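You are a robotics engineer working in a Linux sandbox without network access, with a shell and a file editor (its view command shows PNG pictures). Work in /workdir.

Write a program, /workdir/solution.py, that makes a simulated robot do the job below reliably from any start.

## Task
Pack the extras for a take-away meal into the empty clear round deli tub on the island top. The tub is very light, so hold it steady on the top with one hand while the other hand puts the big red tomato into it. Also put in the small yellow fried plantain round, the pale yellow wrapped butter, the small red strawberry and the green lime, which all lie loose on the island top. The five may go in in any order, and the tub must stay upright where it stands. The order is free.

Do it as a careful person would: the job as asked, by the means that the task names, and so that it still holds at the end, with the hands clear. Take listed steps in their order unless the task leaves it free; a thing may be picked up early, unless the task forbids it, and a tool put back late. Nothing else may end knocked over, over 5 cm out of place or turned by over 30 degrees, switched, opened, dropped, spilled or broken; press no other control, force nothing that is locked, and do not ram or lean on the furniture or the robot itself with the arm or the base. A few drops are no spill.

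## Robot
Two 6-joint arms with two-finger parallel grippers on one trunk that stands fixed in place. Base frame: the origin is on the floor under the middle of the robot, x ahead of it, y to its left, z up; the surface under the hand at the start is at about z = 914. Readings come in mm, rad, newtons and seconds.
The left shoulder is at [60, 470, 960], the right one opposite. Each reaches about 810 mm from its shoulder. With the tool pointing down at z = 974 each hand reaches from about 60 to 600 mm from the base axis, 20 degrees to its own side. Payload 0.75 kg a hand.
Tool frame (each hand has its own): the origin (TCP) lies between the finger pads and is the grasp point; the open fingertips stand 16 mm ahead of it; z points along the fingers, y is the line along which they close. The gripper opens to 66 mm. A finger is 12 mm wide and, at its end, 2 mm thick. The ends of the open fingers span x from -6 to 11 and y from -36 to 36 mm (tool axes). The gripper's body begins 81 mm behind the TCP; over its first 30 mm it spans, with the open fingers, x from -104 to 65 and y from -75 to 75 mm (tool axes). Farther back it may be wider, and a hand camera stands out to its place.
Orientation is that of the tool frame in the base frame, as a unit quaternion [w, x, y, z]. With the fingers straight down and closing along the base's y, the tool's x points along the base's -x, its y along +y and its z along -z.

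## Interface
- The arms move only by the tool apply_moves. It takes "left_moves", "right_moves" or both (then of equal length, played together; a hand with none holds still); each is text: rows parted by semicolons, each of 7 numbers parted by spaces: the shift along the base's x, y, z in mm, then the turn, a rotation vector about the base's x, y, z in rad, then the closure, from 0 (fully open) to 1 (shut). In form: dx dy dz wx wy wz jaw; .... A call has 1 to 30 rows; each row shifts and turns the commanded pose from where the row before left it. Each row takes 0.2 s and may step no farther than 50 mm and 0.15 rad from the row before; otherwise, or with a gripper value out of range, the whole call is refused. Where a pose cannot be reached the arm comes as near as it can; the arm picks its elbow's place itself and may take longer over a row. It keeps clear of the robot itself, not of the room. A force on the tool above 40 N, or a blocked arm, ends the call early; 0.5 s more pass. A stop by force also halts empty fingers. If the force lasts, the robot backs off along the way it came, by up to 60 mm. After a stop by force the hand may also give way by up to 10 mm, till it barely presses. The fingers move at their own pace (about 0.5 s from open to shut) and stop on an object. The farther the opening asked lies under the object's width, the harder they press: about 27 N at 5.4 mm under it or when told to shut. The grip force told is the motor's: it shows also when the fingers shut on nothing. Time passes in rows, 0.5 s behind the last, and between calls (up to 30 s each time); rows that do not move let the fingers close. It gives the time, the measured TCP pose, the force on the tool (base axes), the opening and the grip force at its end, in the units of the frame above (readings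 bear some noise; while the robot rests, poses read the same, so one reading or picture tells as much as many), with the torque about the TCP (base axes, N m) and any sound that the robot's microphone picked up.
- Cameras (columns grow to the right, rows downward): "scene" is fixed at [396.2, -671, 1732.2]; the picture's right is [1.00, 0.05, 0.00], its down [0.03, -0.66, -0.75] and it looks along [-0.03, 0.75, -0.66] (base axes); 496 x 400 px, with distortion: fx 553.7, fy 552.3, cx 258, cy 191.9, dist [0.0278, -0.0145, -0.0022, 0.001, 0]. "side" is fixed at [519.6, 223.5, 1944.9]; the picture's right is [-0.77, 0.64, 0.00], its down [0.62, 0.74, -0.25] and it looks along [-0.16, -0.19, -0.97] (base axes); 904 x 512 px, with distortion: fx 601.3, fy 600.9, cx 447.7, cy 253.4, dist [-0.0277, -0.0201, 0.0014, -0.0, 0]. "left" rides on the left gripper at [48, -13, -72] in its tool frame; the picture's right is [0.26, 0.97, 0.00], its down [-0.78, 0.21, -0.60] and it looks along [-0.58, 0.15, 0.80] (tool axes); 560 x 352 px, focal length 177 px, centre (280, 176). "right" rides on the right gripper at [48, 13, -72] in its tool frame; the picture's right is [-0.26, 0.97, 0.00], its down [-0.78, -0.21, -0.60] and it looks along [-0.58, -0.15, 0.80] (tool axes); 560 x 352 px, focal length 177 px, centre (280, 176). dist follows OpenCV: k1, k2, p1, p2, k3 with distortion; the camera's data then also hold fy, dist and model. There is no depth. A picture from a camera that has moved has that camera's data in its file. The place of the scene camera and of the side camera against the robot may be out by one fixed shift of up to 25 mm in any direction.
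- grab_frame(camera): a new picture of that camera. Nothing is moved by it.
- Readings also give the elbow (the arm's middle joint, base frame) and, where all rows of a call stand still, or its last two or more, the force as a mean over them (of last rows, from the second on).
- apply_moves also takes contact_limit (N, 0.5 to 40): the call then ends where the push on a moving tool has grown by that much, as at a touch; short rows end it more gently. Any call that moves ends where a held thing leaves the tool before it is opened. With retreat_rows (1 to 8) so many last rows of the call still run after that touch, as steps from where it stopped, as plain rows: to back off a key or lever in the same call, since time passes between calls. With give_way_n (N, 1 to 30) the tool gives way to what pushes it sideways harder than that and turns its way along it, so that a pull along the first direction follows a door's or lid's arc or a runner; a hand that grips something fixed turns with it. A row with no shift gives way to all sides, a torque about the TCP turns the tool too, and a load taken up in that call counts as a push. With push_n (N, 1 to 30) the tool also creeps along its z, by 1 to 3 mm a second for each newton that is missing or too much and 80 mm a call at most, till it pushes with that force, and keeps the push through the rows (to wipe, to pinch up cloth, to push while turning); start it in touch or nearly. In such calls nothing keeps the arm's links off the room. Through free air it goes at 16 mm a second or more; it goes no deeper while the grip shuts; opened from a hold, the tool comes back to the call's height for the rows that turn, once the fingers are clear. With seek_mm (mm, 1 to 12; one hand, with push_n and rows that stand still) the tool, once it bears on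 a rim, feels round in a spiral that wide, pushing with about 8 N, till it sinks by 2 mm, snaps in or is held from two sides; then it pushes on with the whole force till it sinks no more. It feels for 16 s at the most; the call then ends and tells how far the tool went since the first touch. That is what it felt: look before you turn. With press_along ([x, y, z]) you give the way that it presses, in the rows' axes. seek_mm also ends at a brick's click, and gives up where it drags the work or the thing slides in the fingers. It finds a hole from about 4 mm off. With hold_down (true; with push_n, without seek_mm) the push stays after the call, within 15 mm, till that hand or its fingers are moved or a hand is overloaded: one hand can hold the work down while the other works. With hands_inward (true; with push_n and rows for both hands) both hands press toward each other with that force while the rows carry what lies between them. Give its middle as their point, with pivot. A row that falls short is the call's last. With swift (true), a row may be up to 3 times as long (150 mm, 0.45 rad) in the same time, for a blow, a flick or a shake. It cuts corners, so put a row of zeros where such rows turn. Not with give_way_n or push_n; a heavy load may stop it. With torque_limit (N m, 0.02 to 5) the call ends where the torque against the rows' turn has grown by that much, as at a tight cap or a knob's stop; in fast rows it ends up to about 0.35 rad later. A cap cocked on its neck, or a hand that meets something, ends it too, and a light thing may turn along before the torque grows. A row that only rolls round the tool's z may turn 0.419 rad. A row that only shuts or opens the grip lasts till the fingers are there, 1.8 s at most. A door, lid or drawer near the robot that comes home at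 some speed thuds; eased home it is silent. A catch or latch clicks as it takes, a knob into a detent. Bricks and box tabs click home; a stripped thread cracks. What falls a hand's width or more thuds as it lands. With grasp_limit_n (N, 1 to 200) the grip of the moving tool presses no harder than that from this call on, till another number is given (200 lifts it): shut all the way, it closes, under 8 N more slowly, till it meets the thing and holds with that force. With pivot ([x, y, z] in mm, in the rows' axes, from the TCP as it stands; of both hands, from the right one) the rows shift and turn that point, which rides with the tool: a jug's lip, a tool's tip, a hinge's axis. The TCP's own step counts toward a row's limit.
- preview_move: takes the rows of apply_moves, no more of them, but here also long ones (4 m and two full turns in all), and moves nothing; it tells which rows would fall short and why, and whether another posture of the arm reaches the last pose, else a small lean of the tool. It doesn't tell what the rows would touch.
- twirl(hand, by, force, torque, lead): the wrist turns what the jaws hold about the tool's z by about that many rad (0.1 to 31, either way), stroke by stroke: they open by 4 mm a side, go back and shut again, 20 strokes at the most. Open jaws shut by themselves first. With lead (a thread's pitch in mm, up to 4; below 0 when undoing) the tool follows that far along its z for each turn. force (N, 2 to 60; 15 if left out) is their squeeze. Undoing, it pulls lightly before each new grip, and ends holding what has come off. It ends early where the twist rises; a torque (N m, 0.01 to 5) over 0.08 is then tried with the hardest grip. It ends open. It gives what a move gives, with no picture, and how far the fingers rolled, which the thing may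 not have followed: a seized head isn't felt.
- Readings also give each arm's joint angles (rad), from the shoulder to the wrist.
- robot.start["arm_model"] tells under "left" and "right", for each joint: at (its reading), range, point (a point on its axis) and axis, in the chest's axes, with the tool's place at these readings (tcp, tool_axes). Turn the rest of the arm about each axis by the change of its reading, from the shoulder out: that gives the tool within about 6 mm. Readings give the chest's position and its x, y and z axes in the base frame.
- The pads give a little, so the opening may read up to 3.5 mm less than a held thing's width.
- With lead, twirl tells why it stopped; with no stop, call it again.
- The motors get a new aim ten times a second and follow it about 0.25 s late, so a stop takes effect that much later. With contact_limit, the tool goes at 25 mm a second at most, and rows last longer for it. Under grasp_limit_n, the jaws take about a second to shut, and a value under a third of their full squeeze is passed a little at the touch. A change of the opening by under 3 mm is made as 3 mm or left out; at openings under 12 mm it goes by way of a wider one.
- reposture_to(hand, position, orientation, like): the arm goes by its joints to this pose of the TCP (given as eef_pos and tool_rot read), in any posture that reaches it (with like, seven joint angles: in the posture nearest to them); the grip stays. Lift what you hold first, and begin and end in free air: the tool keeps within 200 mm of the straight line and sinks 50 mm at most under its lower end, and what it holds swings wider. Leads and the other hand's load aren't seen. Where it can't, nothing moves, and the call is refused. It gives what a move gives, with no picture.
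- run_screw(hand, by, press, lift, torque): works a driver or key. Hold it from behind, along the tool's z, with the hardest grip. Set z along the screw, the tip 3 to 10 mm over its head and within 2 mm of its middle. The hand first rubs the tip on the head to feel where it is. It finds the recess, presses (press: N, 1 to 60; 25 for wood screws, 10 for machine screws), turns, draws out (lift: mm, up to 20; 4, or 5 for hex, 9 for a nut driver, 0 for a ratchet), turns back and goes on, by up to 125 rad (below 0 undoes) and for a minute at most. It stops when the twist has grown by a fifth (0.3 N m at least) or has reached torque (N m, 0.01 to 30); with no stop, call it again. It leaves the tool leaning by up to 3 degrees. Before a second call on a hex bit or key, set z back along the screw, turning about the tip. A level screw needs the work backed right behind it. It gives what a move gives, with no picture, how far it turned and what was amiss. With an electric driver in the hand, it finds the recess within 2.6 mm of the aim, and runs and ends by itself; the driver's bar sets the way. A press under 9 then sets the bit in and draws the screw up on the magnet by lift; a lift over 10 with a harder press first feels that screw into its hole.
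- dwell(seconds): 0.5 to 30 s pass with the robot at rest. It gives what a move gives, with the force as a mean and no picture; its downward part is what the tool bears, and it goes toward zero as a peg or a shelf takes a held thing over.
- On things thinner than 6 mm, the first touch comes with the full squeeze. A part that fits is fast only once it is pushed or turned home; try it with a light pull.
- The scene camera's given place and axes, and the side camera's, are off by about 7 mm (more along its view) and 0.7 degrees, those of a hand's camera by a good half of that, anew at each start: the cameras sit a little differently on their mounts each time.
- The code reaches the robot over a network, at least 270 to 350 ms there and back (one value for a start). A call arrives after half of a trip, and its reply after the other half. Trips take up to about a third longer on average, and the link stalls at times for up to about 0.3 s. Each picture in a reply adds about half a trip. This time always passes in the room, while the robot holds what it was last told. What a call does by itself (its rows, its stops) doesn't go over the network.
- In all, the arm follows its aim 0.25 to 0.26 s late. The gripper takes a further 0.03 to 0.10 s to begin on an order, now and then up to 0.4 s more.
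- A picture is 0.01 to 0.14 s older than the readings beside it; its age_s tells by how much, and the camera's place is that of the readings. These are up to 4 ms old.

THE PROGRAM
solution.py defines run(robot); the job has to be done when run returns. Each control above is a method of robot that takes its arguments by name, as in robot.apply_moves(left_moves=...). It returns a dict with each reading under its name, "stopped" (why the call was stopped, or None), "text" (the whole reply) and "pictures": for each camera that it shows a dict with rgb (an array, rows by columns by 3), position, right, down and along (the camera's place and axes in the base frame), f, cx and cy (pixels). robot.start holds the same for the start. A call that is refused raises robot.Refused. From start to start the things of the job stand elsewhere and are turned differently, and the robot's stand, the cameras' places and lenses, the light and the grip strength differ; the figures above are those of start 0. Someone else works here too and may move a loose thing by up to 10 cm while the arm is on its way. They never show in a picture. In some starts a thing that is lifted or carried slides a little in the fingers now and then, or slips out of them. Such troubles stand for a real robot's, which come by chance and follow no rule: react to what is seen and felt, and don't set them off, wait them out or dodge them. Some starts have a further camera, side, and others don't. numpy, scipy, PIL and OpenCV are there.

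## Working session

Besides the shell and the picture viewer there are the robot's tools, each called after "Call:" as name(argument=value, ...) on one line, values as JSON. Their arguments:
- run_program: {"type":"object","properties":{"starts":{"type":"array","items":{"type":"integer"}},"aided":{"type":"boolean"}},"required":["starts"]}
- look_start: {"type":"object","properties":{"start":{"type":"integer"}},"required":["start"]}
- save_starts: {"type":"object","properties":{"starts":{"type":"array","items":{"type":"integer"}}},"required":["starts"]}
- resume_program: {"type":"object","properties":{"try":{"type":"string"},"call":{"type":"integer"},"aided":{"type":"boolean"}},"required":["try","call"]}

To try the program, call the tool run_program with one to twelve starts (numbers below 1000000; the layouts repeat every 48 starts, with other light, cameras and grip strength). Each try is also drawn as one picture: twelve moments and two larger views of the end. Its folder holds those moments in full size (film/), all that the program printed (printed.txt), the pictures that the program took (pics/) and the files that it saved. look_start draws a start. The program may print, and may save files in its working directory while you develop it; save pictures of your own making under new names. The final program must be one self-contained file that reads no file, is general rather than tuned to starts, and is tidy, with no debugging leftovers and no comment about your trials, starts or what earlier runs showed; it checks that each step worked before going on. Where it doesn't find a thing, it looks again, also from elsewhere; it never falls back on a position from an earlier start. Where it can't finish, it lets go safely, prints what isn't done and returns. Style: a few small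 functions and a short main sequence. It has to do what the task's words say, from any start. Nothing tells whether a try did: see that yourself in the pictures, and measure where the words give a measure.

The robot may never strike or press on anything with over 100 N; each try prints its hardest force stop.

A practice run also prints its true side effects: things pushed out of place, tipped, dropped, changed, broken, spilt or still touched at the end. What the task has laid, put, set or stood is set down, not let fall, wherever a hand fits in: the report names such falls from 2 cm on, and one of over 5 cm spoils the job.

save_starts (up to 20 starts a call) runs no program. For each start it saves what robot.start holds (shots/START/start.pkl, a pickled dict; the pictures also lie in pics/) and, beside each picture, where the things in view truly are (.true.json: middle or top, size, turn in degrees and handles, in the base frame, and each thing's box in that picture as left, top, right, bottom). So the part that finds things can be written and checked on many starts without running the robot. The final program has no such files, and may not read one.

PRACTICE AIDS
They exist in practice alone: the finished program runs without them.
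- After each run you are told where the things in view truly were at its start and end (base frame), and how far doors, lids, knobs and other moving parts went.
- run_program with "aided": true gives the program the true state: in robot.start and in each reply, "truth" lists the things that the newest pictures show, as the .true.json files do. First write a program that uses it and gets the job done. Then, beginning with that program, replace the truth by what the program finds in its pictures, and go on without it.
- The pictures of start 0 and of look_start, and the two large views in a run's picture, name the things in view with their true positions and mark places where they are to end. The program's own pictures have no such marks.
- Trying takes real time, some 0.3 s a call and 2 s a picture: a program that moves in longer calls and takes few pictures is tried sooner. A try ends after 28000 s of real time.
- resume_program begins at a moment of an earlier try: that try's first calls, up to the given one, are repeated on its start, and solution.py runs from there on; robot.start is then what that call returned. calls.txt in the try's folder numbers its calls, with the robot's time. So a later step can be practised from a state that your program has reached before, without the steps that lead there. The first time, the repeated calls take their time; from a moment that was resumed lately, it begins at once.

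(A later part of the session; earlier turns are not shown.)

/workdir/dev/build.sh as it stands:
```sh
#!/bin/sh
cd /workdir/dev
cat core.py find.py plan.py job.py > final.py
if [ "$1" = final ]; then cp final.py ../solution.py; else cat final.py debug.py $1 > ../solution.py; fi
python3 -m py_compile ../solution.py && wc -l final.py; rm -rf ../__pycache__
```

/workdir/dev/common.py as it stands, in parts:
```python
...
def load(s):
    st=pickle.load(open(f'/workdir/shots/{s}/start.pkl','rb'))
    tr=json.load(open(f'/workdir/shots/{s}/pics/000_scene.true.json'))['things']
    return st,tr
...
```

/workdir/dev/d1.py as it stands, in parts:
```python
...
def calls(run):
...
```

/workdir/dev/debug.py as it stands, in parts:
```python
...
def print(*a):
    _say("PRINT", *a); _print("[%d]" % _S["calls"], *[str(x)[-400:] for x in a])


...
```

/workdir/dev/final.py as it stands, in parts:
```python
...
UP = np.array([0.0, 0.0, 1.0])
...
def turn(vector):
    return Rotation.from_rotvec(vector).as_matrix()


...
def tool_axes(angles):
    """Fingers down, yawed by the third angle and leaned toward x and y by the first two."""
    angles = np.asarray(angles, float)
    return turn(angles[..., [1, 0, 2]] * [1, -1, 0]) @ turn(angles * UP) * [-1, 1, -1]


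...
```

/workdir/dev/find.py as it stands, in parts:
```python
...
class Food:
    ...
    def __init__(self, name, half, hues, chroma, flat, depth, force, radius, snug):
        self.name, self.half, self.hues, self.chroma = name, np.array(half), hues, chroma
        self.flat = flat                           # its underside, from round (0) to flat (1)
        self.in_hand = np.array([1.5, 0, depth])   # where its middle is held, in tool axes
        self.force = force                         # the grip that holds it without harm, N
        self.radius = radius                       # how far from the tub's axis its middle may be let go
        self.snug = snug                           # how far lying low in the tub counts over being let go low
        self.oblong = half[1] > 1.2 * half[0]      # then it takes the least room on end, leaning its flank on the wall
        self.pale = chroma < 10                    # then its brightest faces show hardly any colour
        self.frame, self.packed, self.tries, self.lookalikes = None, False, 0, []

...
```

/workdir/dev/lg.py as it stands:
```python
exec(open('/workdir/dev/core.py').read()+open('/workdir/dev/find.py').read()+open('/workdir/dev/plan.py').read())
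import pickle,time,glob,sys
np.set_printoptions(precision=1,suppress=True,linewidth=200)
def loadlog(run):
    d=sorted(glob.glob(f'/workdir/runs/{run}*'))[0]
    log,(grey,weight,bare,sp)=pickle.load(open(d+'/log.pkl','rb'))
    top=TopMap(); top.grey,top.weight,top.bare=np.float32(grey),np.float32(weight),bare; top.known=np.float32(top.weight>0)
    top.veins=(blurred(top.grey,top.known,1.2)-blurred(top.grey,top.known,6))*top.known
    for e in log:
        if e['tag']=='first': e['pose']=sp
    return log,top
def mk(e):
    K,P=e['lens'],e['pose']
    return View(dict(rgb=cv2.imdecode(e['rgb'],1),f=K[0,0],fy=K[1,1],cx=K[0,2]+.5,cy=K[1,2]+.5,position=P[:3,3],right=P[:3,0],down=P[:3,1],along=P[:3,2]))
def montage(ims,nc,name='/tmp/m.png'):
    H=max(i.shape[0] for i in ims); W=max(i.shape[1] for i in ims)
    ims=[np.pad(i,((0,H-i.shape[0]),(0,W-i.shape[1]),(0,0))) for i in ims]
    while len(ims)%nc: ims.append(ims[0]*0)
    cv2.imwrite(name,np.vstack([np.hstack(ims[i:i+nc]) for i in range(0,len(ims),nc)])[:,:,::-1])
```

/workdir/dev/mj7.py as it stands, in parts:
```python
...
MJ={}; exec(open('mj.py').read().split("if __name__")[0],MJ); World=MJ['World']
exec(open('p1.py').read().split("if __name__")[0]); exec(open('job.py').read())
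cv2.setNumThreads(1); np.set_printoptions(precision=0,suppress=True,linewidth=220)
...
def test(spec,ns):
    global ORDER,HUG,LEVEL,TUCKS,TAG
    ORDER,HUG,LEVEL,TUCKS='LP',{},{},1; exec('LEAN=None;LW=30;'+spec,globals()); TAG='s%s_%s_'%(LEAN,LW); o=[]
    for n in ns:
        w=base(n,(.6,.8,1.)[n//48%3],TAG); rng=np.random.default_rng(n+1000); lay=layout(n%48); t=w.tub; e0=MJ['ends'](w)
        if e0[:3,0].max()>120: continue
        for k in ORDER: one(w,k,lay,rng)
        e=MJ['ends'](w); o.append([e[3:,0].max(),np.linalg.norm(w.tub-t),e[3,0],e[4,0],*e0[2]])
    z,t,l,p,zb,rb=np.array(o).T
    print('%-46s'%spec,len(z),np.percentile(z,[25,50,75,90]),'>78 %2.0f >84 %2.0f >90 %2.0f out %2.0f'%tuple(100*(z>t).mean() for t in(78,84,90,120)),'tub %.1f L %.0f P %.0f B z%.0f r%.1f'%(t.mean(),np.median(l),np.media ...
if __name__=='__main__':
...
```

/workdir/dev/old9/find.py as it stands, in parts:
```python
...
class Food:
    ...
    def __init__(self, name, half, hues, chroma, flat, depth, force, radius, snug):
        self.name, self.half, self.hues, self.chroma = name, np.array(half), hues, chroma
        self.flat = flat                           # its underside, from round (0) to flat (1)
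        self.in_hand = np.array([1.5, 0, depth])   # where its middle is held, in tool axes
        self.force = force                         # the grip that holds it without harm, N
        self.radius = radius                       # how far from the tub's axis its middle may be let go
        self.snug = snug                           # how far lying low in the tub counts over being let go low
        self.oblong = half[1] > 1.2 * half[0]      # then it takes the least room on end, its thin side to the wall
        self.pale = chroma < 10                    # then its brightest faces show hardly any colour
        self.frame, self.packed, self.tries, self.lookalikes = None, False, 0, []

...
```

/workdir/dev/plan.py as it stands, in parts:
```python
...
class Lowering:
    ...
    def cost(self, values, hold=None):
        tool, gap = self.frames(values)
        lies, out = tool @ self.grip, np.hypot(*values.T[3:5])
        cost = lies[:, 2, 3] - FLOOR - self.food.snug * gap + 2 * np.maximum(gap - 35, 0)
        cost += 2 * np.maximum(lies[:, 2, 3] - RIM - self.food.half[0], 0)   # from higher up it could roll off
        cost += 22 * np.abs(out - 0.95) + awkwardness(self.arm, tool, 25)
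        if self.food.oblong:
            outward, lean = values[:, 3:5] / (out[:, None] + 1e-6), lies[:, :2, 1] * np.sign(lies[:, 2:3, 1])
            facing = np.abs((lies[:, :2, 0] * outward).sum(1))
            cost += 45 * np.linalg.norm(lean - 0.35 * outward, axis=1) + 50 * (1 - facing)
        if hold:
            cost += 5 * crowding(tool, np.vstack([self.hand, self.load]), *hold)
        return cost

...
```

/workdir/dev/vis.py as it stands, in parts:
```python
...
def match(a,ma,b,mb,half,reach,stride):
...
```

```bash
cd /workdir/dev; cat > e21.py <<'EOF'
exec(open('lg.py').read())
import re
R=[]
for d in sorted(sum([glob.glob('/workdir/runs/'+a+'*') for a in sys.argv[1:]],[])):
    try: log,_=pickle.load(open(d+'/log.pkl','rb')); start,C=pickle.load(open(d+'/calls.pkl','rb'))
    except Exception: continue
    if not C[-1][3]: continue
    L=open(d+'/log.txt').read().split('\n'); num=lambda l:int(re.match(r'\[ *(\d+)',l).group(1))
    ks=[i for i,e in enumerate(log) if e['hands'] and any(h[2]=='butter' for h in e['hands'])]
    if not ks or not log[ks[-1]]['foods']['tomato'][1]: continue
    e=log[ks[-1]]; h=[h for h in e['hands'] if h[2]][0]
    k=ks[-1]
    while k in ks: k-=1
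    b0=log[k]['truth']['butter']; F=e['foods']['butter'][0]
    if b0['tilt']>10: continue
    x=np.array([np.cos(np.radians(b0['yaw'])),np.sin(np.radians(b0['yaw'])),0]); sg=np.sign(x@F[:3,1])
    low=[l for l in L if 'lowered' in l and num(l)>e['call']][0]; v=[np.array(x.split(),float) for x in re.findall(r'\[([-\d. ]+)\]',low)]
    ax=turn(np.radians(v[3]))@tool_axes(np.radians(v[1]))@h[3][:3,:3]; u=np.r_[v[4][:2]/np.hypot(*v[4][:2]),0]; t=np.cross(UP,u); t*=np.sign(t@ax[:,2]); lg=ax[:,1]*np.sign(ax[2,1])
    n=[num(l) for l in L if 'check_packed' in l and num(l)>e['call']][0]+4
    def P(n,f):
        T=C[min(n,len(C)-1)][3]; return np.array(T[f]['centre'])-[*T['deli tub']['centre'][:2],914]
    b=P(n,'butter'); mx=max(P(9999,k)[2] for k in('butter','lime','plantain'))
    ang=lambda p:(np.degrees(np.arctan2(p[:2]@t[:2],p[:2]@u[:2])))
    R.append([sg*np.sign(ax[2,1]),np.degrees(np.arcsin(lg@u)),np.degrees(np.arcsin(lg@t)),e['truth']['butter']['tilt'],v[4][2],ang(-P(e['call'],'tomato')),ang(P(e['call'],'strawberry')),np.hypot(*b[:2]),b[2],C[n][3]['butter']['tilt'],*[P(9999,k)[2] for k in('butter','lime','plantain')],mx,int(d.split('start')[1])%48])
R=np.array(R); np.set_printoptions(precision=0); print('xup out side truetilt z gap straw > r z tilt | B L P max layout'); print(R[np.lexsort((R[:,1]>8,R[:,0]))])
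for s in(-1,1): print(s,R[R[:,0]==s].mean(0))
EOF
python3 e21.py 037 038 040 042
```

```text
xup out side truetilt z gap straw > r z tilt | B L P max layout
[[  -1.   -1.    2.   92.   84.  -29.  -33.   23.   65.   86.   66.   73.   82.   82.    2.]
 [  -1.    0.   -0.   91.   79.   -4.  -21.   23.   66.   92.   68.   72.   63.   72.    4.]
 [  -1.    3.    7.   97.   80.  -10.  -39.   25.   65.   86.   63.   69.   95.   95.   20.]
 [  -1.    6.   18.  116.   78.   11.   29.   21.   70.  105.   71.   85.   87.   87.   36.]
 [  -1.    1.    0.   87.   84.   72.  121.   27.   83.   93.   67.   64.   70.   70.    8.]
 [  -1.    1.    2.   93.   85.    6.  -26.   25.   71.   88.   74.   72.   89.   89.   20.]
 [  -1.    0.   -0.   87.   83.   28.   68.   22.   65.  115.   64.   84.   87.   87.   22.]
 [  -1.    0.   -1.   93.   88.  -70.  -54.   22.   72.   96.   72.   76.   87.   87.   37.]
 [  -1.   -0.   -2.   91.   82.   17.  -16.   25.   68.   86.   67.   69.   81.   81.    4.]
 [  -1.   -0.    1.   90.   74.   -8.    4.   18.   66.   75.   67.   70.   78.   78.    8.]
 [  -1.    0.   21.  111.   80.    5.    5.   21.   66.  117.   65.   78.   86.   86.   36.]
 [  -1.   -0.    1.   95.   89.   50.  -15.   24.   54.  133.   54.   70.   71.   71.   20.]
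 [  -1.   -1.   -1.   90.   95. -100.  -97.   25.   59.  106.   59.   70.   71.   71.    9.]
 [  -1.   -2.    3.   92.   81.  -58.    9.   24.   68.   84.   69.   90.   66.   90.    4.]
 [  -1.   -1.   -1.   85.   93.  -38.  -99.   24.   58.  111.   58.   71.   61.   71.   22.]
 [  -1.   19.   -0.   93.   88.   39.   18.   26.   84.   90.   82.   60.   68.   82.   20.]
 [  -1.   18.    0.   91.   90.   12.   57.   25.   81.   98.   82.   60.   64.   82.   22.]
 [  -1.   15.   19.  110.   87.   34.  -27.   22.   67.   92.   69.   72.   69.   72.   36.]
 [  -1.   19.   -1.   92.   94.  -76. -118.   19.   80.   90.   85.   65.   70.   85.   37.]
 [  -1.   19.    1.   93.   99.  -74. -128.   21.   70.   92.   70.   76.   87.   87.    2.]
 [  -1.   20.    0.   91.   90.   10.  -19.   21.   61.  101.   61.   82.   71.   82.    4.]
 [  -1.   21.    1.   92.   92.   38.   87.   25.   62.  123.   62.   69.   69.   69.    8.]
 [  -1.   21.   -1.   87.   90.  -38. -114.   25.   65.  119.   66.   75.   68.   75.   11.]
 [  -1.   19.    1.   96.   87.   35.   57.   26.   84.   99.   84.   63.   64.   84.   47.]
 [   1.    1.    0.   87.   93.  -29.  -43.   19.   74.   53.   74.   75.   81.   81.   45.]
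 [   1.   -0.   -0.   89.   93.  -51.  -39.   18.   74.   60.   77.   69.   74.   77.   45.]
 [   1.  -11.  -21.   70.   96.  -32.  -38.   19.   80.   55.   81.   70.   63.   81.    0.]
 [   1.    2.   15.  102.   90.   34.   30.   24.   78.  112.   78.   67.   63.   78.   20.]
 [   1.   -1.   -1.   90.   88.  -73. -101.   22.   81.   88.   79.   56.   70.   79.   45.]
 [   1.    0.    4.   52.   94.  -31.  -49.   19.   74.   89.   71.   72.   91.   91.   20.]
 [   1.   -1.   -0.   91.   94.  -25.  -21.   19.   82.   60.   79.   69.   73.   79.   27.]
 [   1.   -2.    1.   89.   87.  -40.  -28.   18.   74.   61.   76.   73.   65.   76.   45.]
 [   1.    0.   -1.   87.   88.  -83. -127.   21.   81.   60.   81.   65.   70.   81.    0.]
 [   1.    7.   22.  105.   90.    1.  -33.   23.   73.   94.   73.   71.   65.   73.   31.]
 [   1.    9.    6.   98.  103.  -49.  -94.   20.   80.   49.   79.   68.   68.   79.   45.]
 [   1.   20.    1.   84.  100.  -81. -125.   18.   80.   44.   81.   70.   80.   81.    0.]
 [   1.   19.   11.  104.   93.   18.   35.   17.   73.   77.   74.   69.   75.   75.   20.]]
-1 [ -1.   7.   3.  94.  86.  -6. -15.  23.  69.  99.  69.  72.  75.  81.  18.]
1 [  1.   3.   3.  88.  93. -34. -49.  20.  77.  69.  77.  69.  72.  79.  26.]
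```

```bash
cd /workdir/dev; ls /tmp/mjc 2>/dev/null | sed 's/[0-9]*_\?[01]\?\.\?[0-9]*\.pkl//' | sort | uniq -c; grep -n "def ends" -A4 mj.py; sed -e "s#exec(open('p1.py').read().split(\"if __name__\")\[0\])#exec(open('p1.py').read().split(\"if __name__\")[0])#" mj7.py > mj9.py; head -12 p1.py
```

```text
    144 b
     48 lay
    288 s(0, 0.25)_45_
    288 s(0.12, 0.1)_45_
    288 s(0.2, 0)_45_
    288 s(0.2, 0.2)_45_
    288 s(0.35, 0)_45_
    288 sNone_30_
    288 st
95:def ends(w): return np.array([[c[2] if np.hypot(*c[:2])<50 else 130,np.hypot(*c[:2])] for k in KEYS for c in [w.get(k)[0]]])
96-def trial(m,spec,rng):
97-    w=World(m)
98-    for k,o in zip(spec[::2],spec[1::2]): place(w,k,o,rng)
99-    return ends(w)
exec(open('core.py').read()+open('find.py').read()+open('plan.py').read())
from common import load
import sys,time
np.set_printoptions(precision=2,suppress=True,linewidth=200)
class R: pass
def setup(s):
    st,tr=load(s); r=R(); r.start=st
    arms=[Arm(r,'left'),Arm(r,'right')]
    foods=menu()
    import json,glob
    T={}
    for fn in glob.glob(f'/workdir/shots/{s}/pics/*.true.json'):
```

```bash
cd /workdir/dev; python3 - <<'EOF'
s=open('mj7.py').read()
s=s.replace('''exec(open('p1.py').read().split("if __name__")[0])''','''exec(open('p1.py').read().split("if __name__")[0].replace("'plan.py'","'old9/plan.py'"))''')
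s=s.replace("e[3,0],e[4,0],*e0[2]])","e[3,0],e[4,0],*e0[2],e[2:,0].max()])").replace("z,t,l,p,zb,rb=np.array(o).T","z,t,l,p,zb,rb,al=np.array(o).T")
s=s.replace("zb.mean(),rb.mean()),flush=True)","zb.mean(),rb.mean()),'| with B >78 %2.0f >84 %2.0f >90 %2.0f mean %.1f'%(*(100*(al>t).mean() for t in(78,84,90)),np.minimum(al,100).mean()),flush=True)")
open('mj9.py','w').write(s)
EOF
(python3 mj9.py "range(288)" "LEAN=None" "LEAN=(0.2,0);LW=45" "LEAN=(0.35,0.2);LW=45" "LEAN=(0.5,0);LW=45" > /tmp/r1.txt 2>&1 &
python3 mj9.py "range(288)" "LEAN=(0.35,0);LW=45" "LEAN=(0.2,0.2);LW=45" "LEAN=(0.2,0.4);LW=45" "LEAN=(0.35,0.4);LW=45" > /tmp/r2.txt 2>&1; wait); cat /tmp/r1.txt /tmp/r2.txt
```

```text
Still running in the background as job /tmp/bash_jobs.1000/176f1d4b2c59 (pid 16351).
```

```bash
for i in $(seq 57); do [ -f /tmp/bash_jobs.1000/176f1d4b2c59/rc ] && break; sleep 10; done; cat /tmp/r1.txt /tmp/r2.txt
```

```text
LEAN=None                                      288 [74. 77. 86. 90.] >78 47 >84 31 >90 11 out  0 tub 6.3 L 76 P 71 B z76 r26.3 | with B >78 65 >84 34 >90 11 mean 81.5
LEAN=(0.2,0);LW=45                             288 [73. 75. 84. 89.] >78 39 >84 25 >90  6 out  0 tub 6.1 L 74 P 70 B z77 r27.2 | with B >78 66 >84 31 >90  6 mean 80.9
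LEAN=(0.35,0.2);LW=45                          288 [72. 74. 78. 87.] >78 27 >84 15 >90  4 out  0 tub 5.1 L 73 P 71 B z76 r27.3 | with B >78 52 >84 17 >90  4 mean 79.1
LEAN=(0.5,0);LW=45                             288 [73. 75. 81. 87.] >78 30 >84 18 >90  2 out  0 tub 5.4 L 74 P 70 B z78 r27.6 | with B >78 64 >84 26 >90  2 mean 80.5
LEAN=(0.35,0);LW=45                            288 [72. 75. 79. 88.] >78 29 >84 18 >90  4 out  0 tub 5.6 L 74 P 70 B z78 r27.7 | with B >78 60 >84 24 >90  4 mean 80.2
LEAN=(0.2,0.2);LW=45                           288 [72. 75. 83. 88.] >78 35 >84 21 >90  6 out  0 tub 5.3 L 74 P 70 B z75 r27.2 | with B >78 52 >84 23 >90  6 mean 79.7
LEAN=(0.2,0.4);LW=45                           288 [73. 75. 84. 88.] >78 34 >84 24 >90  5 out  0 tub 5.3 L 74 P 71 B z75 r27.0 | with B >78 49 >84 25 >90  5 mean 79.5
LEAN=(0.35,0.4);LW=45                          288 [72. 75. 81. 88.] >78 31 >84 19 >90  4 out  0 tub 5.2 L 74 P 70 B z75 r27.1 | with B >78 47 >84 21 >90  4 mean 79.0
```

```bash
cd /workdir/dev; python3 - <<'EOF'
s=open('plan.py').read()
old='''        if self.food.oblong:
            outward, lean = values[:, 3:5] / (out[:, None] + 1e-6), lies[:, :2, 1] * np.sign(lies[:, 2:3, 1])
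            facing = np.abs((lies[:, :2, 0] * outward).sum(1))
            cost += 45 * np.linalg.norm(lean - 0.35 * outward, axis=1) + 50 * (1 - facing)
'''
new='''        if self.food.oblong:   # its upper end leans toward the wall, and a little toward its domed side
            outward, lean = values[:, 3:5] / (out[:, None] + 1e-6), lies[:, :2, 1] * np.sign(lies[:, 2:3, 1])
            facing = np.abs((lies[:, :2, 0] * outward).sum(1))
            cost += 45 * np.linalg.norm(lean - 0.35 * outward - 0.2 * lies[:, :2, 2], axis=1) + 50 * (1 - facing)
'''
assert old in s
open('plan.py','w').write(s.replace(old,new))
s=open('find.py').read()
open('find.py','w').write(s.replace("# then it takes the least room on end, leaning its flank on the wall","# then it takes the least room on end, its thin side to the wall"))
EOF
./build.sh final; cp ../solution.py final_043.py; md5sum ../solution.py; diff final_039.py ../solution.py; awk 'length>120' ../solution.py | wc -l
python3 -c "
import random,os
random.seed()
used={int(d.split('start')[1]) for d in os.listdir('/workdir/runs') if 'start' in d}
for _ in range(2):
    s=[n for n in random.sample(range(1000,1000000),14) if n not in used][:12]; print(s,[n%48 for n in s])"
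```

```text
1179 final.py
992ff9fb720aea00783da6f1fa2b6f39  ../solution.py
752,754c752,755
<         if self.food.oblong:
<             facing = np.abs((lies[:, :2, 0] * values[:, 3:5]).sum(1)) / (out + 1e-6)
<             cost += 30 * np.linalg.norm(lies[:, :2, 1], axis=1) + 50 * (1 - facing)
---
>         if self.food.oblong:   # its upper end leans toward the wall, and a little toward its domed side
>             outward, lean = values[:, 3:5] / (out[:, None] + 1e-6), lies[:, :2, 1] * np.sign(lies[:, 2:3, 1])
>             facing = np.abs((lies[:, :2, 0] * outward).sum(1))
>             cost += 45 * np.linalg.norm(lean - 0.35 * outward - 0.2 * lies[:, :2, 2], axis=1) + 50 * (1 - facing)
0
[229805, 695734, 615548, 202105, 493775, 638798, 409449, 106231, 861864, 579596, 632098, 934070] [29, 22, 44, 25, 47, 14, 9, 7, 24, 44, 34, 38]
[883571, 802039, 165288, 545514, 724514, 820201, 474050, 726441, 596409, 507247, 571615, 409513] [35, 7, 24, 42, 2, 25, 2, 9, 9, 31, 31, 25]
```

Call:
run_program(starts=[229805,695734,615548,202105,493775,638798,409449,106231,861864,579596,632098,934070], aided=false)

```text
start 229805: the program ran to its end; ended at 380 s after 224 calls; force stops 0; side effects: none; picture: runs/043_start229805/film.png
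truly, at the start (base frame, mm): empty deli tub middle [523.0, 30.0, 953.0], turned 15.0 degrees; tomato middle [480.0, 205.0, 938.0], turned -148.0 degrees; fried plantain round middle [384.0, -49.0, 928.0], turned -66.0 degrees; wrapped butter middle [333.0, -187.0, 945.0], turned 122.0 degrees; hulled strawberry middle [497.0, -68.0, 927.0], turned -96.0 degrees; lime middle [425.0, -181.0, 933.0], turned -81.0 degrees
truly, at the end (base frame, mm): empty deli tub middle [513.0, 26.0, 953.0], turned 18.0 degrees; tomato middle [509.0, 38.0, 942.0], turned -45.0 degrees; fried plantain round middle [487.0, 41.0, 977.0], turned -106.0 degrees; wrapped butter middle [530.0, 44.0, 994.0], turned 81.0 degrees; hulled strawberry middle [533.0, 8.0, 934.0], turned 33.0 degrees; lime middle [500.0, 0.0, 972.0], turned -68.0 degrees; lid middle [598.0, -525.0, 1032.0], turned 180.0 degrees; yogurt tub middle [598.0, -525.0, 974.0], turned 180.0 degrees; lid middle [683.0, -443.0, 1113.0], turned -170.0 degrees; oil bottle middle [683.0, -443.0, 1016.0], turned -170.0 degrees; empty blue sachet middle [510.0, -715.0, 925.0], turned -150.0 degrees; vacuum flask lid middle [683.0, -608.0, 1071.0], turned 155.0 degrees
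truly, parts that move: lunch box drawer slides from 0 (shut) to 298 (open) mm: 0 at the start, 0 to 0 on the way, 0 at the end; kitchen scale tare button slides from 0 (shut) to 2 (open) mm: -0 at the start, -0 to -0 on the way, -0 at the end; probe thermometer on button slides from 0 (shut) to 3 (open) mm: -0 at the start, -0 to -0 on the way, -0 at the end; cutlery top drawer slides from 0 (shut) to 298 (open) mm: 0 at the start, 0 to 0 on the way, 0 at the end; linen top drawer slides from 0 (shut) to 298 (open) mm: -0 at the start, -0 to -0 on the way, -0 at the end

start 695734: the program ran to its end; ended at 434 s after 241 calls; force stops 0; side effects: none; picture: runs/043_start695734/film.png
truly, at the start (base frame, mm): empty deli tub middle [423.0, 148.0, 953.0], turned -8.0 degrees; tomato middle [353.0, 374.0, 938.0], turned 50.0 degrees; fried plantain round middle [309.0, 190.0, 928.0], turned -56.0 degrees; wrapped butter middle [293.0, -10.0, 945.0], turned -38.0 degrees; hulled strawberry middle [543.0, -128.0, 927.0], turned -129.0 degrees; lime middle [440.0, -245.0, 933.0], turned -65.0 degrees; lid middle [548.0, -425.0, 1032.0], turned 180.0 degrees; yogurt tub middle [548.0, -425.0, 974.0], turned 180.0 degrees; empty blue sachet middle [460.0, -615.0, 925.0], turned -150.0 degrees; vacuum flask lid middle [634.0, -508.0, 1071.0], turned 155.0 degrees; folded salmon slice middle [467.0, -721.0, 981.0], turned 85.0 degrees; lid middle [633.0, -343.0, 1113.0], turned -170.0 degrees; vacuum flask middle [635.0, -505.0, 989.0], turned 155.0 degrees; folded salmon slice middle [391.0, -791.0, 981.0], turned 164.0 degrees; oil bottle middle [633.0, -343.0, 1016.0], turned -170.0 degrees; folded salmon slice middle [504.0, -770.0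, 987.0], turned 56.0 degrees
truly, at the end (base frame, mm): empty deli tub middle [431.0, 149.0, 953.0], turned -13.0 degrees; tomato middle [421.0, 139.0, 942.0], turned -28.0 degrees; fried plantain round middle [402.0, 151.0, 978.0], turned -127.0 degrees; wrapped butter middle [444.0, 169.0, 969.0], turned -38.0 degrees; hulled strawberry middle [458.0, 141.0, 930.0], turned 5.0 degrees; lime middle [430.0, 120.0, 988.0], turned -20.0 degrees; lid middle [548.0, -425.0, 1032.0], turned 180.0 degrees; yogurt tub middle [548.0, -425.0, 974.0], turned 180.0 degrees; empty blue sachet middle [460.0, -615.0, 925.0], turned -150.0 degrees; lid middle [633.0, -343.0, 1113.0], turned -170.0 degrees; vacuum flask lid middle [634.0, -508.0, 1071.0], turned 155.0 degrees; oil bottle middle [633.0, -343.0, 1016.0], turned -170.0 degrees; kitchen scale tare button middle [594.0, 505.0, 933.0], slid to -0.0 (shut 0.0, open 2.0); folded salmon slice middle [411.0, -748.0, 979.0], turned 163.0 degrees; vacuum flask middle [635.0, -505.0, 989.0], turned 155.0 degrees; folded salmon slice middle [422.0, -752.0, 956.0], turned 127.0 degrees
truly, parts that move: lunch box drawer slides from 0 (shut) to 298 (open) mm: 0 at the start, 0 to 0 on the way, 0 at the end; kitchen scale tare button slides from 0 (shut) to 2 (open) mm: -0 at the start, -0 to -0 on the way, -0 at the end; probe thermometer on button slides from 0 (shut) to 3 (open) mm: -0 at the start, -0 to -0 on the way, -0 at the end; cutlery top drawer slides from 0 (shut) to 298 (open) mm: 0 at the start, 0 to 0 on the way, 0 at the end

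start 615548: the program ran to its end; ended at 406 s after 234 calls; force stops 0; side effects: none; picture: runs/043_start615548/film.png
truly, at the start (base frame, mm): empty deli tub middle [487.0, 109.0, 953.0], turned 178.0 degrees; tomato middle [355.0, 314.0, 938.0], turned 109.0 degrees; fried plantain round middle [330.0, 86.0, 928.0], turned -39.0 degrees; wrapped butter middle [428.0, -54.0, 945.0], turned -142.0 degrees; hulled strawberry middle [544.0, -252.0, 927.0], turned 111.0 degrees; lime middle [489.0, -306.0, 933.0], turned -113.0 degrees; lid middle [598.0, -525.0, 1032.0], turned 180.0 degrees; yogurt tub middle [598.0, -525.0, 974.0], turned 180.0 degrees; lid middle [683.0, -443.0, 1113.0], turned -170.0 degrees; empty blue sachet middle [510.0, -715.0, 925.0], turned -150.0 degrees; oil bottle middle [683.0, -443.0, 1016.0], turned -170.0 degrees; vacuum flask lid middle [684.0, -608.0, 1071.0], turned 155.0 degrees; vacuum flask middle [685.0, -605.0, 989.0], turned 155.0 degrees
truly, at the end (base frame, mm): empty deli tub middle [486.0, 106.0, 953.0], turned 174.0 degrees; tomato middle [472.0, 115.0, 942.0], turned -154.0 degrees; fried plantain round middle [457.0, 97.0, 985.0], turned -79.0 degrees; wrapped butter middle [499.0, 86.0, 984.0], turned -111.0 degrees; hulled strawberry middle [513.0, 101.0, 931.0], turned 102.0 degrees; lime middle [478.0, 130.0, 984.0], turned 1.0 degrees; lid middle [598.0, -525.0, 1032.0], turned 180.0 degrees; yogurt tub middle [598.0, -525.0, 974.0], turned 180.0 degrees; lid middle [683.0, -443.0, 1113.0], turned -170.0 degrees; kitchen scale tare button middle [644.0, 405.0, 933.0], slid to -0.0 (shut 0.0, open 2.0); oil bottle middle [683.0, -443.0, 1016.0], turned -170.0 degrees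; empty blue sachet middle [510.0, -715.0, 925.0], turned -150.0 degrees; vacuum flask lid middle [684.0, -608.0, 1071.0], turned 155.0 degrees
truly, parts that move: lunch box drawer slides from 0 (shut) to 298 (open) mm: 0 at the start, 0 to 0 on the way, 0 at the end; kitchen scale tare button slides from 0 (shut) to 2 (open) mm: -0 at the start, -0 to -0 on the way, -0 at the end; probe thermometer on button slides from 0 (shut) to 3 (open) mm: -0 at the start, -0 to -0 on the way, -0 at the end; cutlery top drawer slides from 0 (shut) to 298 (open) mm: 0 at the start, 0 to 0 on the way, 0 at the end; linen top drawer slides from 0 (shut) to 298 (open) mm: -0 at the start, -0 to -0 on the way, -0 at the end

start 202105: the program ran to its end; ended at 438 s after 240 calls; force stops 0; side effects: none; picture: runs/043_start202105/film.png
truly, at the start (base frame, mm): empty deli tub middle [495.0, 97.0, 953.0], turned 75.0 degrees; tomato middle [347.0, 146.0, 938.0], turned 61.0 degrees; fried plantain round middle [386.0, -4.0, 928.0], turned 43.0 degrees; wrapped butter middle [373.0, -199.0, 945.0], turned -78.0 degrees; hulled strawberry middle [627.0, -273.0, 927.0], turned 80.0 degrees; lime middle [463.0, -303.0, 933.0], turned -53.0 degrees; kitchen timer start button middle [616.0, 631.0, 948.0], slid to -0.0 (shut 0.0, open 3.0); kitchen timer dial middle [630.0, 668.0, 954.0], turned to 0.0 degrees (shut 0.0, open 270.0)
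truly, at the end (base frame, mm): empty deli tub middle [512.0, 90.0, 953.0], turned 68.0 degrees; tomato middle [506.0, 100.0, 942.0], turned -18.0 degrees; fried plantain round middle [485.0, 103.0, 979.0], turned 19.0 degrees; wrapped butter middle [506.0, 66.0, 989.0], turned 170.0 degrees; hulled strawberry middle [539.0, 79.0, 931.0], turned 125.0 degrees; lime middle [527.0, 113.0, 976.0], turned -55.0 degrees; lid middle [598.0, -625.0, 1032.0], turned 180.0 degrees; yogurt tub middle [598.0, -625.0, 974.0], turned 180.0 degrees; lid middle [683.0, -543.0, 1113.0], turned -170.0 degrees; kitchen scale tare button middle [644.0, 305.0, 933.0], slid to -0.0 (shut 0.0, open 2.0); kitchen timer start button middle [616.0, 631.0, 948.0], slid to -0.0 (shut 0.0, open 3.0); oil bottle middle [683.0, -543.0, 1016.0], turned -170.0 degrees
truly, parts that move: kitchen timer start button slides from 0 (shut) to 3 (open) mm: -0 at the start, -0 to -0 on the way, -0 at the end; kitchen timer dial turns from 0 (shut) to 270 (open) degrees: 0 at the start, 0 to 0 on the way, 0 at the end; kitchen scale tare button slides from 0 (shut) to 2 (open) mm: -0 at the start, -0 to -0 on the way, -0 at the end; lunch box drawer slides from 0 (shut) to 298 (open) mm: 0 at the start, 0 to 0 on the way, 0 at the end; probe thermometer on button slides from 0 (shut) to 3 (open) mm: -0 at the start, -0 to -0 on the way, -0 at the end; linen top drawer slides from 0 (shut) to 298 (open) mm: -0 at the start, -0 to -0 on the way, -0 at the end

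start 493775: the program ran to its end; ended at 422 s after 234 calls; force stops 0; side effects: none; picture: runs/043_start493775/film.png
truly, at the start (base frame, mm): empty deli tub middle [462.0, 39.0, 953.0], turned 79.0 degrees; tomato middle [404.0, 199.0, 938.0], turned -87.0 degrees; fried plantain round middle [278.0, 30.0, 928.0], turned 28.0 degrees; wrapped butter middle [426.0, -125.0, 945.0], turned 74.0 degrees; hulled strawberry middle [496.0, -87.0, 927.0], turned -168.0 degrees; lime middle [442.0, -291.0, 933.0], turned -127.0 degrees; kitchen scale tare button middle [594.0, 455.0, 933.0], slid to -0.0 (shut 0.0, open 2.0); lid middle [633.0, -393.0, 1113.0], turned -170.0 degrees; lid middle [548.0, -475.0, 1032.0], turned 180.0 degrees; oil bottle middle [633.0, -393.0, 1016.0], turned -170.0 degrees; yogurt tub middle [548.0, -475.0, 974.0], turned 180.0 degrees
truly, at the end (base frame, mm): empty deli tub middle [460.0, 41.0, 953.0], turned 77.0 degrees; tomato middle [459.0, 54.0, 942.0], turned 29.0 degrees; fried plantain round middle [460.0, 69.0, 979.0], turned 107.0 degrees; wrapped butter middle [477.0, 21.0, 997.0], turned 113.0 degrees; hulled strawberry middle [464.0, 13.0, 931.0], turned -71.0 degrees; lime middle [433.0, 28.0, 977.0], turned -105.0 degrees; lid middle [548.0, -475.0, 1032.0], turned 180.0 degrees; yogurt tub middle [548.0, -475.0, 974.0], turned 180.0 degrees; lid middle [633.0, -393.0, 1113.0], turned -170.0 degrees; empty blue sachet middle [460.0, -665.0, 925.0], turned -150.0 degrees; kitchen scale tare button middle [594.0, 455.0, 933.0], slid to -0.0 (shut 0.0, open 2.0); oil bottle middle [633.0, -393.0, 1016.0], turned -170.0 degrees; vacuum flask lid middle [634.0, -558.0, 1071.0], turned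 155.0 degrees; vacuum flask middle [635.0, -555.0, 989.0], turned 155.0 degrees; cutlery top drawer middle [422.0, -545.0, 751.0], slid to 0.0 (shut 0.0, open 298.0); folded salmon slice middle [467.0, -771.0, 981.0], turned 85.0 degrees
truly, parts that move: kitchen scale tare button slides from 0 (shut) to 2 (open) mm: -0 at the start, -0 to -0 on the way, -0 at the end; lunch box drawer slides from 0 (shut) to 298 (open) mm: 0 at the start, 0 to 0 on the way, 0 at the end; probe thermometer on button slides from 0 (shut) to 3 (open) mm: -0 at the start, -0 to -0 on the way, -0 at the end; cutlery top drawer slides from 0 (shut) to 298 (open) mm: 0 at the start, 0 to 0 on the way, 0 at the end

start 638798: the program ran to its end; ended at 387 s after 224 calls; force stops 0; side effects: none; picture: runs/043_start638798/film.png
truly, at the start (base frame, mm): empty deli tub middle [488.0, 81.0, 953.0], turned -13.0 degrees; tomato middle [393.0, 323.0, 938.0], turned -29.0 degrees; fried plantain round middle [333.0, 160.0, 928.0], turned -102.0 degrees; wrapped butter middle [316.0, -148.0, 945.0], turned 41.0 degrees; hulled strawberry middle [570.0, -25.0, 927.0], turned 170.0 degrees; lime middle [306.0, -277.0, 933.0], turned -110.0 degrees; lunch box drawer middle [423.0, 35.0, 768.0], slid to 0.0 (shut 0.0, open 298.0)
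truly, at the end (base frame, mm): empty deli tub middle [480.0, 76.0, 953.0], turned -16.0 degrees; tomato middle [488.0, 91.0, 943.0], turned 47.0 degrees; fried plantain round middle [480.0, 105.0, 979.0], turned 179.0 degrees; wrapped butter middle [461.0, 59.0, 976.0], turned 134.0 degrees; hulled strawberry middle [492.0, 50.0, 931.0], turned 101.0 degrees; lime middle [505.0, 67.0, 981.0], turned -84.0 degrees; lid middle [548.0, -475.0, 1032.0], turned 180.0 degrees; yogurt tub middle [548.0, -475.0, 974.0], turned 180.0 degrees; lid middle [633.0, -393.0, 1113.0], turned -170.0 degrees; empty blue sachet middle [460.0, -665.0, 925.0], turned -150.0 degrees; oil bottle middle [633.0, -393.0, 1016.0], turned -170.0 degrees; kitchen scale tare button middle [594.0, 455.0, 933.0], slid to -0.0 (shut 0.0, open 2.0); vacuum flask lid middle [633.0, -558.0, 1071.0], turned 155.0 degrees; vacuum flask middle [635.0, -555.0, 989.0], turned 155.0 degrees; folded salmon slice middle [467.0, -771.0, 981.0], turned 85.0 degrees; cutlery top drawer middle [422.0, -545.0, 751.0], slid to 0.0 (shut 0.0, open 298.0)
truly, parts that move: lunch box drawer slides from 0 (shut) to 298 (open) mm: 0 at the start, 0 to 0 on the way, 0 at the end; kitchen scale tare button slides from 0 (shut) to 2 (open) mm: -0 at the start, -0 to -0 on the way, -0 at the end; probe thermometer on button slides from 0 (shut) to 3 (open) mm: -0 at the start, -0 to -0 on the way, -0 at the end; cutlery top drawer slides from 0 (shut) to 298 (open) mm: 0 at the start, 0 to 0 on the way, 0 at the end

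start 409449: the program ran to its end; ended at 413 s after 235 calls; force stops 0; side effects: none; picture: runs/043_start409449/film.png
truly, at the start (base frame, mm): empty deli tub middle [515.0, 90.0, 953.0], turned -3.0 degrees; tomato middle [416.0, 319.0, 938.0], turned -175.0 degrees; fried plantain round middle [355.0, 54.0, 928.0], turned 155.0 degrees; wrapped butter middle [335.0, -175.0, 945.0], turned 18.0 degrees; hulled strawberry middle [623.0, -32.0, 927.0], turned 165.0 degrees; lime middle [524.0, -331.0, 933.0], turned 121.0 degrees
truly, at the end (base frame, mm): empty deli tub middle [513.0, 84.0, 953.0], turned -1.0 degrees; tomato middle [519.0, 94.0, 942.0], turned -77.0 degrees; fried plantain round middle [514.0, 115.0, 995.0], turned 142.0 degrees; wrapped butter middle [492.0, 71.0, 974.0], turned 112.0 degrees; hulled strawberry middle [534.0, 62.0, 933.0], turned 120.0 degrees; lime middle [541.0, 87.0, 982.0], turned 163.0 degrees; lid middle [598.0, -475.0, 1032.0], turned 180.0 degrees; yogurt tub middle [598.0, -475.0, 974.0], turned 180.0 degrees; empty blue sachet middle [510.0, -665.0, 925.0], turned -150.0 degrees; lid middle [683.0, -393.0, 1113.0], turned -170.0 degrees; kitchen scale tare button middle [644.0, 455.0, 933.0], slid to -0.0 (shut 0.0, open 2.0); oil bottle middle [683.0, -393.0, 1016.0], turned -170.0 degrees; vacuum flask lid middle [684.0, -558.0, 1071.0], turned 155.0 degrees; cutlery top drawer middle [472.0, -545.0, 751.0], slid to 0.0 (shut 0.0, open 298.0); folded salmon slice middle [461.0, -798.0, 979.0], turned 163.0 degrees; vacuum flask middle [685.0, -555.0, 989.0], turned 155.0 degrees
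truly, parts that move: lunch box drawer slides from 0 (shut) to 298 (open) mm: 0 at the start, 0 to 0 on the way, 0 at the end; kitchen scale tare button slides from 0 (shut) to 2 (open) mm: -0 at the start, -0 to -0 on the way, -0 at the end; probe thermometer on button slides from 0 (shut) to 3 (open) mm: -0 at the start, -0 to -0 on the way, -0 at the end; cutlery top drawer slides from 0 (shut) to 298 (open) mm: 0 at the start, 0 to 0 on the way, 0 at the end

start 106231: the program ran to its end; ended at 382 s after 210 calls; force stops 0; side effects: none; picture: runs/043_start106231/film.png
truly, at the start (base frame, mm): empty deli tub middle [529.0, -35.0, 953.0], turned -169.0 degrees; tomato middle [375.0, 58.0, 938.0], turned 90.0 degrees; fried plantain round middle [322.0, -114.0, 928.0], turned -49.0 degrees; wrapped butter middle [403.0, -176.0, 945.0], turned -8.0 degrees; hulled strawberry middle [667.0, -239.0, 927.0], turned 49.0 degrees; lime middle [432.0, -375.0, 933.0], turned 140.0 degrees; kitchen scale tare button middle [644.0, 405.0, 933.0], slid to -0.0 (shut 0.0, open 2.0)
truly, at the end (base frame, mm): empty deli tub middle [534.0, -29.0, 953.0], turned -161.0 degrees; tomato middle [542.0, -45.0, 943.0], turned -54.0 degrees; fried plantain round middle [554.0, -47.0, 985.0], turned -20.0 degrees; wrapped butter middle [511.0, -34.0, 979.0], turned 116.0 degrees; hulled strawberry middle [544.0, -3.0, 933.0], turned -54.0 degrees; lime middle [554.0, -12.0, 978.0], turned 178.0 degrees; lid middle [598.0, -525.0, 1032.0], turned 180.0 degrees; yogurt tub middle [598.0, -525.0, 974.0], turned 180.0 degrees; lid middle [683.0, -443.0, 1113.0], turned -170.0 degrees; kitchen scale tare button middle [644.0, 405.0, 933.0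], slid to -0.0 (shut 0.0, open 2.0); oil bottle middle [683.0, -443.0, 1016.0], turned -170.0 degrees; empty blue sachet middle [510.0, -715.0, 925.0], turned -150.0 degrees; vacuum flask lid middle [684.0, -608.0, 1071.0], turned 155.0 degrees
truly, parts that move: kitchen scale tare button slides from 0 (shut) to 2 (open) mm: -0 at the start, -0 to -0 on the way, -0 at the end; lunch box drawer slides from 0 (shut) to 298 (open) mm: 0 at the start, 0 to 0 on the way, 0 at the end; probe thermometer on button slides from 0 (shut) to 3 (open) mm: -0 at the start, -0 to -0 on the way, -0 at the end; cutlery top drawer slides from 0 (shut) to 298 (open) mm: 0 at the start, 0 to 0 on the way, 0 at the end

start 861864: the program ran to its end; ended at 373 s after 207 calls; force stops 0; side effects: none; picture: runs/043_start861864/film.png
truly, at the start (base frame, mm): empty deli tub middle [468.0, -20.0, 953.0], turned 78.0 degrees; tomato middle [401.0, 212.0, 938.0], turned 165.0 degrees; fried plantain round middle [286.0, 48.0, 928.0], turned 169.0 degrees; wrapped butter middle [345.0, -88.0, 945.0], turned -105.0 degrees; hulled strawberry middle [460.0, -241.0, 927.0], turned 172.0 degrees; lime middle [305.0, -203.0, 933.0], turned 12.0 degrees; kitchen scale tare button middle [594.0, 405.0, 933.0], slid to -0.0 (shut 0.0, open 2.0); lid middle [633.0, -443.0, 1113.0], turned -170.0 degrees; lid middle [548.0, -525.0, 1032.0], turned 180.0 degrees
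truly, at the end (base frame, mm): empty deli tub middle [468.0, -14.0, 953.0], turned 78.0 degrees; tomato middle [453.0, -2.0, 948.0], turned 60.0 degrees; fried plantain round middle [468.0, 17.0, 983.0], turned 127.0 degrees; wrapped butter middle [483.0, -32.0, 990.0], turned -136.0 degrees; hulled strawberry middle [474.0, -30.0, 929.0], turned 128.0 degrees; lime middle [443.0, -22.0, 989.0], turned 22.0 degrees; lid middle [548.0, -525.0, 1032.0], turned 180.0 degrees; yogurt tub middle [548.0, -525.0, 974.0], turned 180.0 degrees; lid middle [633.0, -443.0, 1113.0], turned -170.0 degrees; kitchen scale tare button middle [594.0, 405.0, 933.0], slid to -0.0 (shut 0.0, open 2.0); oil bottle middle [633.0, -443.0, 1016.0], turned -170.0 degrees; vacuum flask lid middle [634.0, -608.0, 1071.0], turned 155.0 degrees; empty blue sachet middle [460.0, -715.0, 925.0], turned -150.0 degrees; vacuum flask middle [635.0, -605.0, 989.0], turned 155.0 degrees; cutlery top drawer middle [422.0, -595.0, 751.0], slid to 0.0 (shut 0.0, open 298.0); probe thermometer on button middle [664.0, -297.0, 936.0], slid to -0.0 (shut 0.0, open 3.0)
truly, parts that move: kitchen scale tare button slides from 0 (shut) to 2 (open) mm: -0 at the start, -0 to -0 on the way, -0 at the end; lunch box drawer slides from 0 (shut) to 298 (open) mm: 0 at the start, 0 to 0 on the way, 0 at the end; probe thermometer on button slides from 0 (shut) to 3 (open) mm: -0 at the start, -0 to -0 on the way, -0 at the end; kitchen timer start button slides from 0 (shut) to 3 (open) mm: -0 at the start, -0 to -0 on the way, -0 at the end; cutlery top drawer slides from 0 (shut) to 298 (open) mm: 0 at the start, 0 to 0 on the way, 0 at the end

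start 579596: the program ran to its end; ended at 421 s after 241 calls; force stops 0; side effects: none; picture: runs/043_start579596/film.png
truly, at the start (base frame, mm): empty deli tub middle [487.0, 109.0, 953.0], turned 178.0 degrees; tomato middle [355.0, 314.0, 938.0], turned 109.0 degrees; fried plantain round middle [330.0, 86.0, 928.0], turned -39.0 degrees; wrapped butter middle [428.0, -54.0, 945.0], turned -142.0 degrees; hulled strawberry middle [544.0, -252.0, 927.0], turned 111.0 degrees; lime middle [489.0, -306.0, 933.0], turned -113.0 degrees; lid middle [598.0, -525.0, 1032.0], turned 180.0 degrees; yogurt tub middle [598.0, -525.0, 974.0], turned 180.0 degrees; lid middle [683.0, -443.0, 1113.0], turned -170.0 degrees; empty blue sachet middle [510.0, -715.0, 925.0], turned -150.0 degrees; oil bottle middle [683.0, -443.0, 1016.0], turned -170.0 degrees; kitchen scale tare button middle [644.0, 405.0, 933.0], slid to -0.0 (shut 0.0, open 2.0); vacuum flask lid middle [684.0, -608.0, 1071.0], turned 155.0 degrees; vacuum flask middle [685.0, -605.0, 989.0], turned 155.0 degrees
truly, at the end (base frame, mm): empty deli tub middle [479.0, 105.0, 953.0], turned 170.0 degrees; tomato middle [473.0, 119.0, 944.0], turned -170.0 degrees; fried plantain round middle [488.0, 133.0, 986.0], turned 30.0 degrees; wrapped butter middle [458.0, 89.0, 990.0], turned -89.0 degrees; hulled strawberry middle [502.0, 91.0, 931.0], turned 81.0 degrees; lime middle [498.0, 90.0, 977.0], turned -76.0 degrees; lid middle [598.0, -525.0, 1032.0], turned 180.0 degrees; yogurt tub middle [598.0, -525.0, 974.0], turned 180.0 degrees; lid middle [683.0, -443.0, 1113.0], turned -170.0 degrees; kitchen scale tare button middle [644.0, 405.0, 933.0], slid to -0.0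 (shut 0.0, open 2.0); oil bottle middle [683.0, -443.0, 1016.0], turned -170.0 degrees; empty blue sachet middle [510.0, -715.0, 925.0], turned -150.0 degrees; vacuum flask lid middle [684.0, -608.0, 1071.0], turned 155.0 degrees
truly, parts that move: kitchen scale tare button slides from 0 (shut) to 2 (open) mm: -0 at the start, -0 to -0 on the way, -0 at the end; lunch box drawer slides from 0 (shut) to 298 (open) mm: 0 at the start, 0 to 0 on the way, 0 at the end; probe thermometer on button slides from 0 (shut) to 3 (open) mm: -0 at the start, -0 to -0 on the way, -0 at the end; cutlery top drawer slides from 0 (shut) to 298 (open) mm: 0 at the start, 0 to 0 on the way, 0 at the end

start 632098: the program ran to its end; ended at 374 s after 218 calls; force stops 0; side effects: none; picture: runs/043_start632098/film.png
truly, at the start (base frame, mm): empty deli tub middle [536.0, 6.0, 953.0], turned -110.0 degrees; tomato middle [328.0, 70.0, 938.0], turned -68.0 degrees; fried plantain round middle [416.0, 30.0, 928.0], turned 65.0 degrees; wrapped butter middle [415.0, -168.0, 945.0], turned 28.0 degrees; hulled strawberry middle [635.0, -259.0, 927.0], turned -175.0 degrees; lime middle [407.0, -372.0, 933.0], turned 113.0 degrees; kitchen timer dial middle [630.0, 668.0, 954.0], turned to 0.0 degrees (shut 0.0, open 270.0)
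truly, at the end (base frame, mm): empty deli tub middle [532.0, 8.0, 953.0], turned -98.0 degrees; tomato middle [541.0, -8.0, 947.0], turned -129.0 degrees; fried plantain round middle [546.0, -21.0, 989.0], turned -166.0 degrees; wrapped butter middle [508.0, 11.0, 976.0], turned 84.0 degrees; hulled strawberry middle [517.0, 25.0, 929.0], turned -64.0 degrees; lime middle [555.0, 26.0, 983.0], turned 145.0 degrees; lid middle [598.0, -625.0, 1032.0], turned 180.0 degrees; yogurt tub middle [598.0, -625.0, 974.0], turned 180.0 degrees; lid middle [683.0, -543.0, 1113.0], turned -170.0 degrees; oil bottle middle [683.0, -543.0, 1016.0], turned -170.0 degrees
truly, parts that move: kitchen timer dial turns from 0 (shut) to 270 (open) degrees: 0 at the start, 0 to 0 on the way, 0 at the end; lunch box drawer slides from 0 (shut) to 298 (open) mm: 0 at the start, 0 to 0 on the way, 0 at the end; kitchen scale tare button slides from 0 (shut) to 2 (open) mm: -0 at the start, -0 to -0 on the way, -0 at the end; probe thermometer on button slides from 0 (shut) to 3 (open) mm: -0 at the start, -0 to -0 on the way, -0 at the end; linen top drawer slides from 0 (shut) to 298 (open) mm: -0 at the start, -0 to -0 on the way, -0 at the end; cutlery top drawer slides from 0 (shut) to 298 (open) mm: 0 at the start, 0 to 0 on the way, 0 at the end

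start 934070: the program ran to its end; ended at 355 s after 196 calls; force stops 0; side effects: none; picture: runs/043_start934070/film.png
truly, at the start (base frame, mm): empty deli tub middle [395.0, -19.0, 953.0], turned -156.0 degrees; tomato middle [392.0, 127.0, 938.0], turned 170.0 degrees; fried plantain round middle [400.0, -190.0, 928.0], turned -65.0 degrees; wrapped butter middle [304.0, -272.0, 945.0], turned 102.0 degrees; hulled strawberry middle [558.0, -278.0, 927.0], turned -18.0 degrees; lime middle [417.0, -305.0, 933.0], turned -70.0 degrees; kitchen timer start button middle [566.0, 581.0, 948.0], slid to -0.0 (shut 0.0, open 3.0); kitchen timer dial middle [580.0, 618.0, 954.0], turned to 0.0 degrees (shut 0.0, open 270.0); kitchen timer middle [590.0, 610.0, 929.0], turned -90.0 degrees; kitchen scale tare button middle [594.0, 255.0, 933.0], slid to -0.0 (shut 0.0, open 2.0)
truly, at the end (base frame, mm): empty deli tub middle [400.0, -26.0, 953.0], turned -159.0 degrees; tomato middle [386.0, -23.0, 942.0], turned -99.0 degrees; fried plantain round middle [371.0, -21.0, 979.0], turned -66.0 degrees; wrapped butter middle [407.0, -50.0, 982.0], turned -136.0 degrees; hulled strawberry middle [428.0, -15.0, 931.0], turned 10.0 degrees; lime middle [408.0, -1.0, 983.0], turned 5.0 degrees; kitchen timer start button middle [566.0, 581.0, 948.0], slid to -0.0 (shut 0.0, open 3.0); lid middle [548.0, -675.0, 1032.0], turned 180.0 degrees; lid middle [633.0, -593.0, 1113.0], turned -170.0 degrees; yogurt tub middle [548.0, -675.0, 974.0], turned 180.0 degrees; kitchen scale tare button middle [594.0, 255.0, 933.0], slid to -0.0 (shut 0.0, open 2.0); oil bottle middle [633.0, -593.0, 1016.0], turned -170.0 degrees; kitchen timer middle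 [590.0, 610.0, 929.0], turned -90.0 degrees; probe thermometer on button middle [666.0, -448.0, 936.0], slid to -0.0 (shut 0.0, open 3.0); linen top drawer middle [413.0, 415.0, 705.0], slid to -0.0 (shut 0.0, open 298.0)
truly, parts that move: kitchen timer start button slides from 0 (shut) to 3 (open) mm: -0 at the start, -0 to -0 on the way, -0 at the end; kitchen timer dial turns from 0 (shut) to 270 (open) degrees: 0 at the start, 0 to 0 on the way, 0 at the end; kitchen scale tare button slides from 0 (shut) to 2 (open) mm: -0 at the start, -0 to -0 on the way, -0 at the end; lunch box drawer slides from 0 (shut) to 298 (open) mm: 0 at the start, 0 to 0 on the way, 0 at the end; probe thermometer on button slides from 0 (shut) to 3 (open) mm: -0 at the start, -0 to -0 on the way, -0 at the end; linen top drawer slides from 0 (shut) to 298 (open) mm: -0 at the start, -0 to -0 on the way, -0 at the end
```

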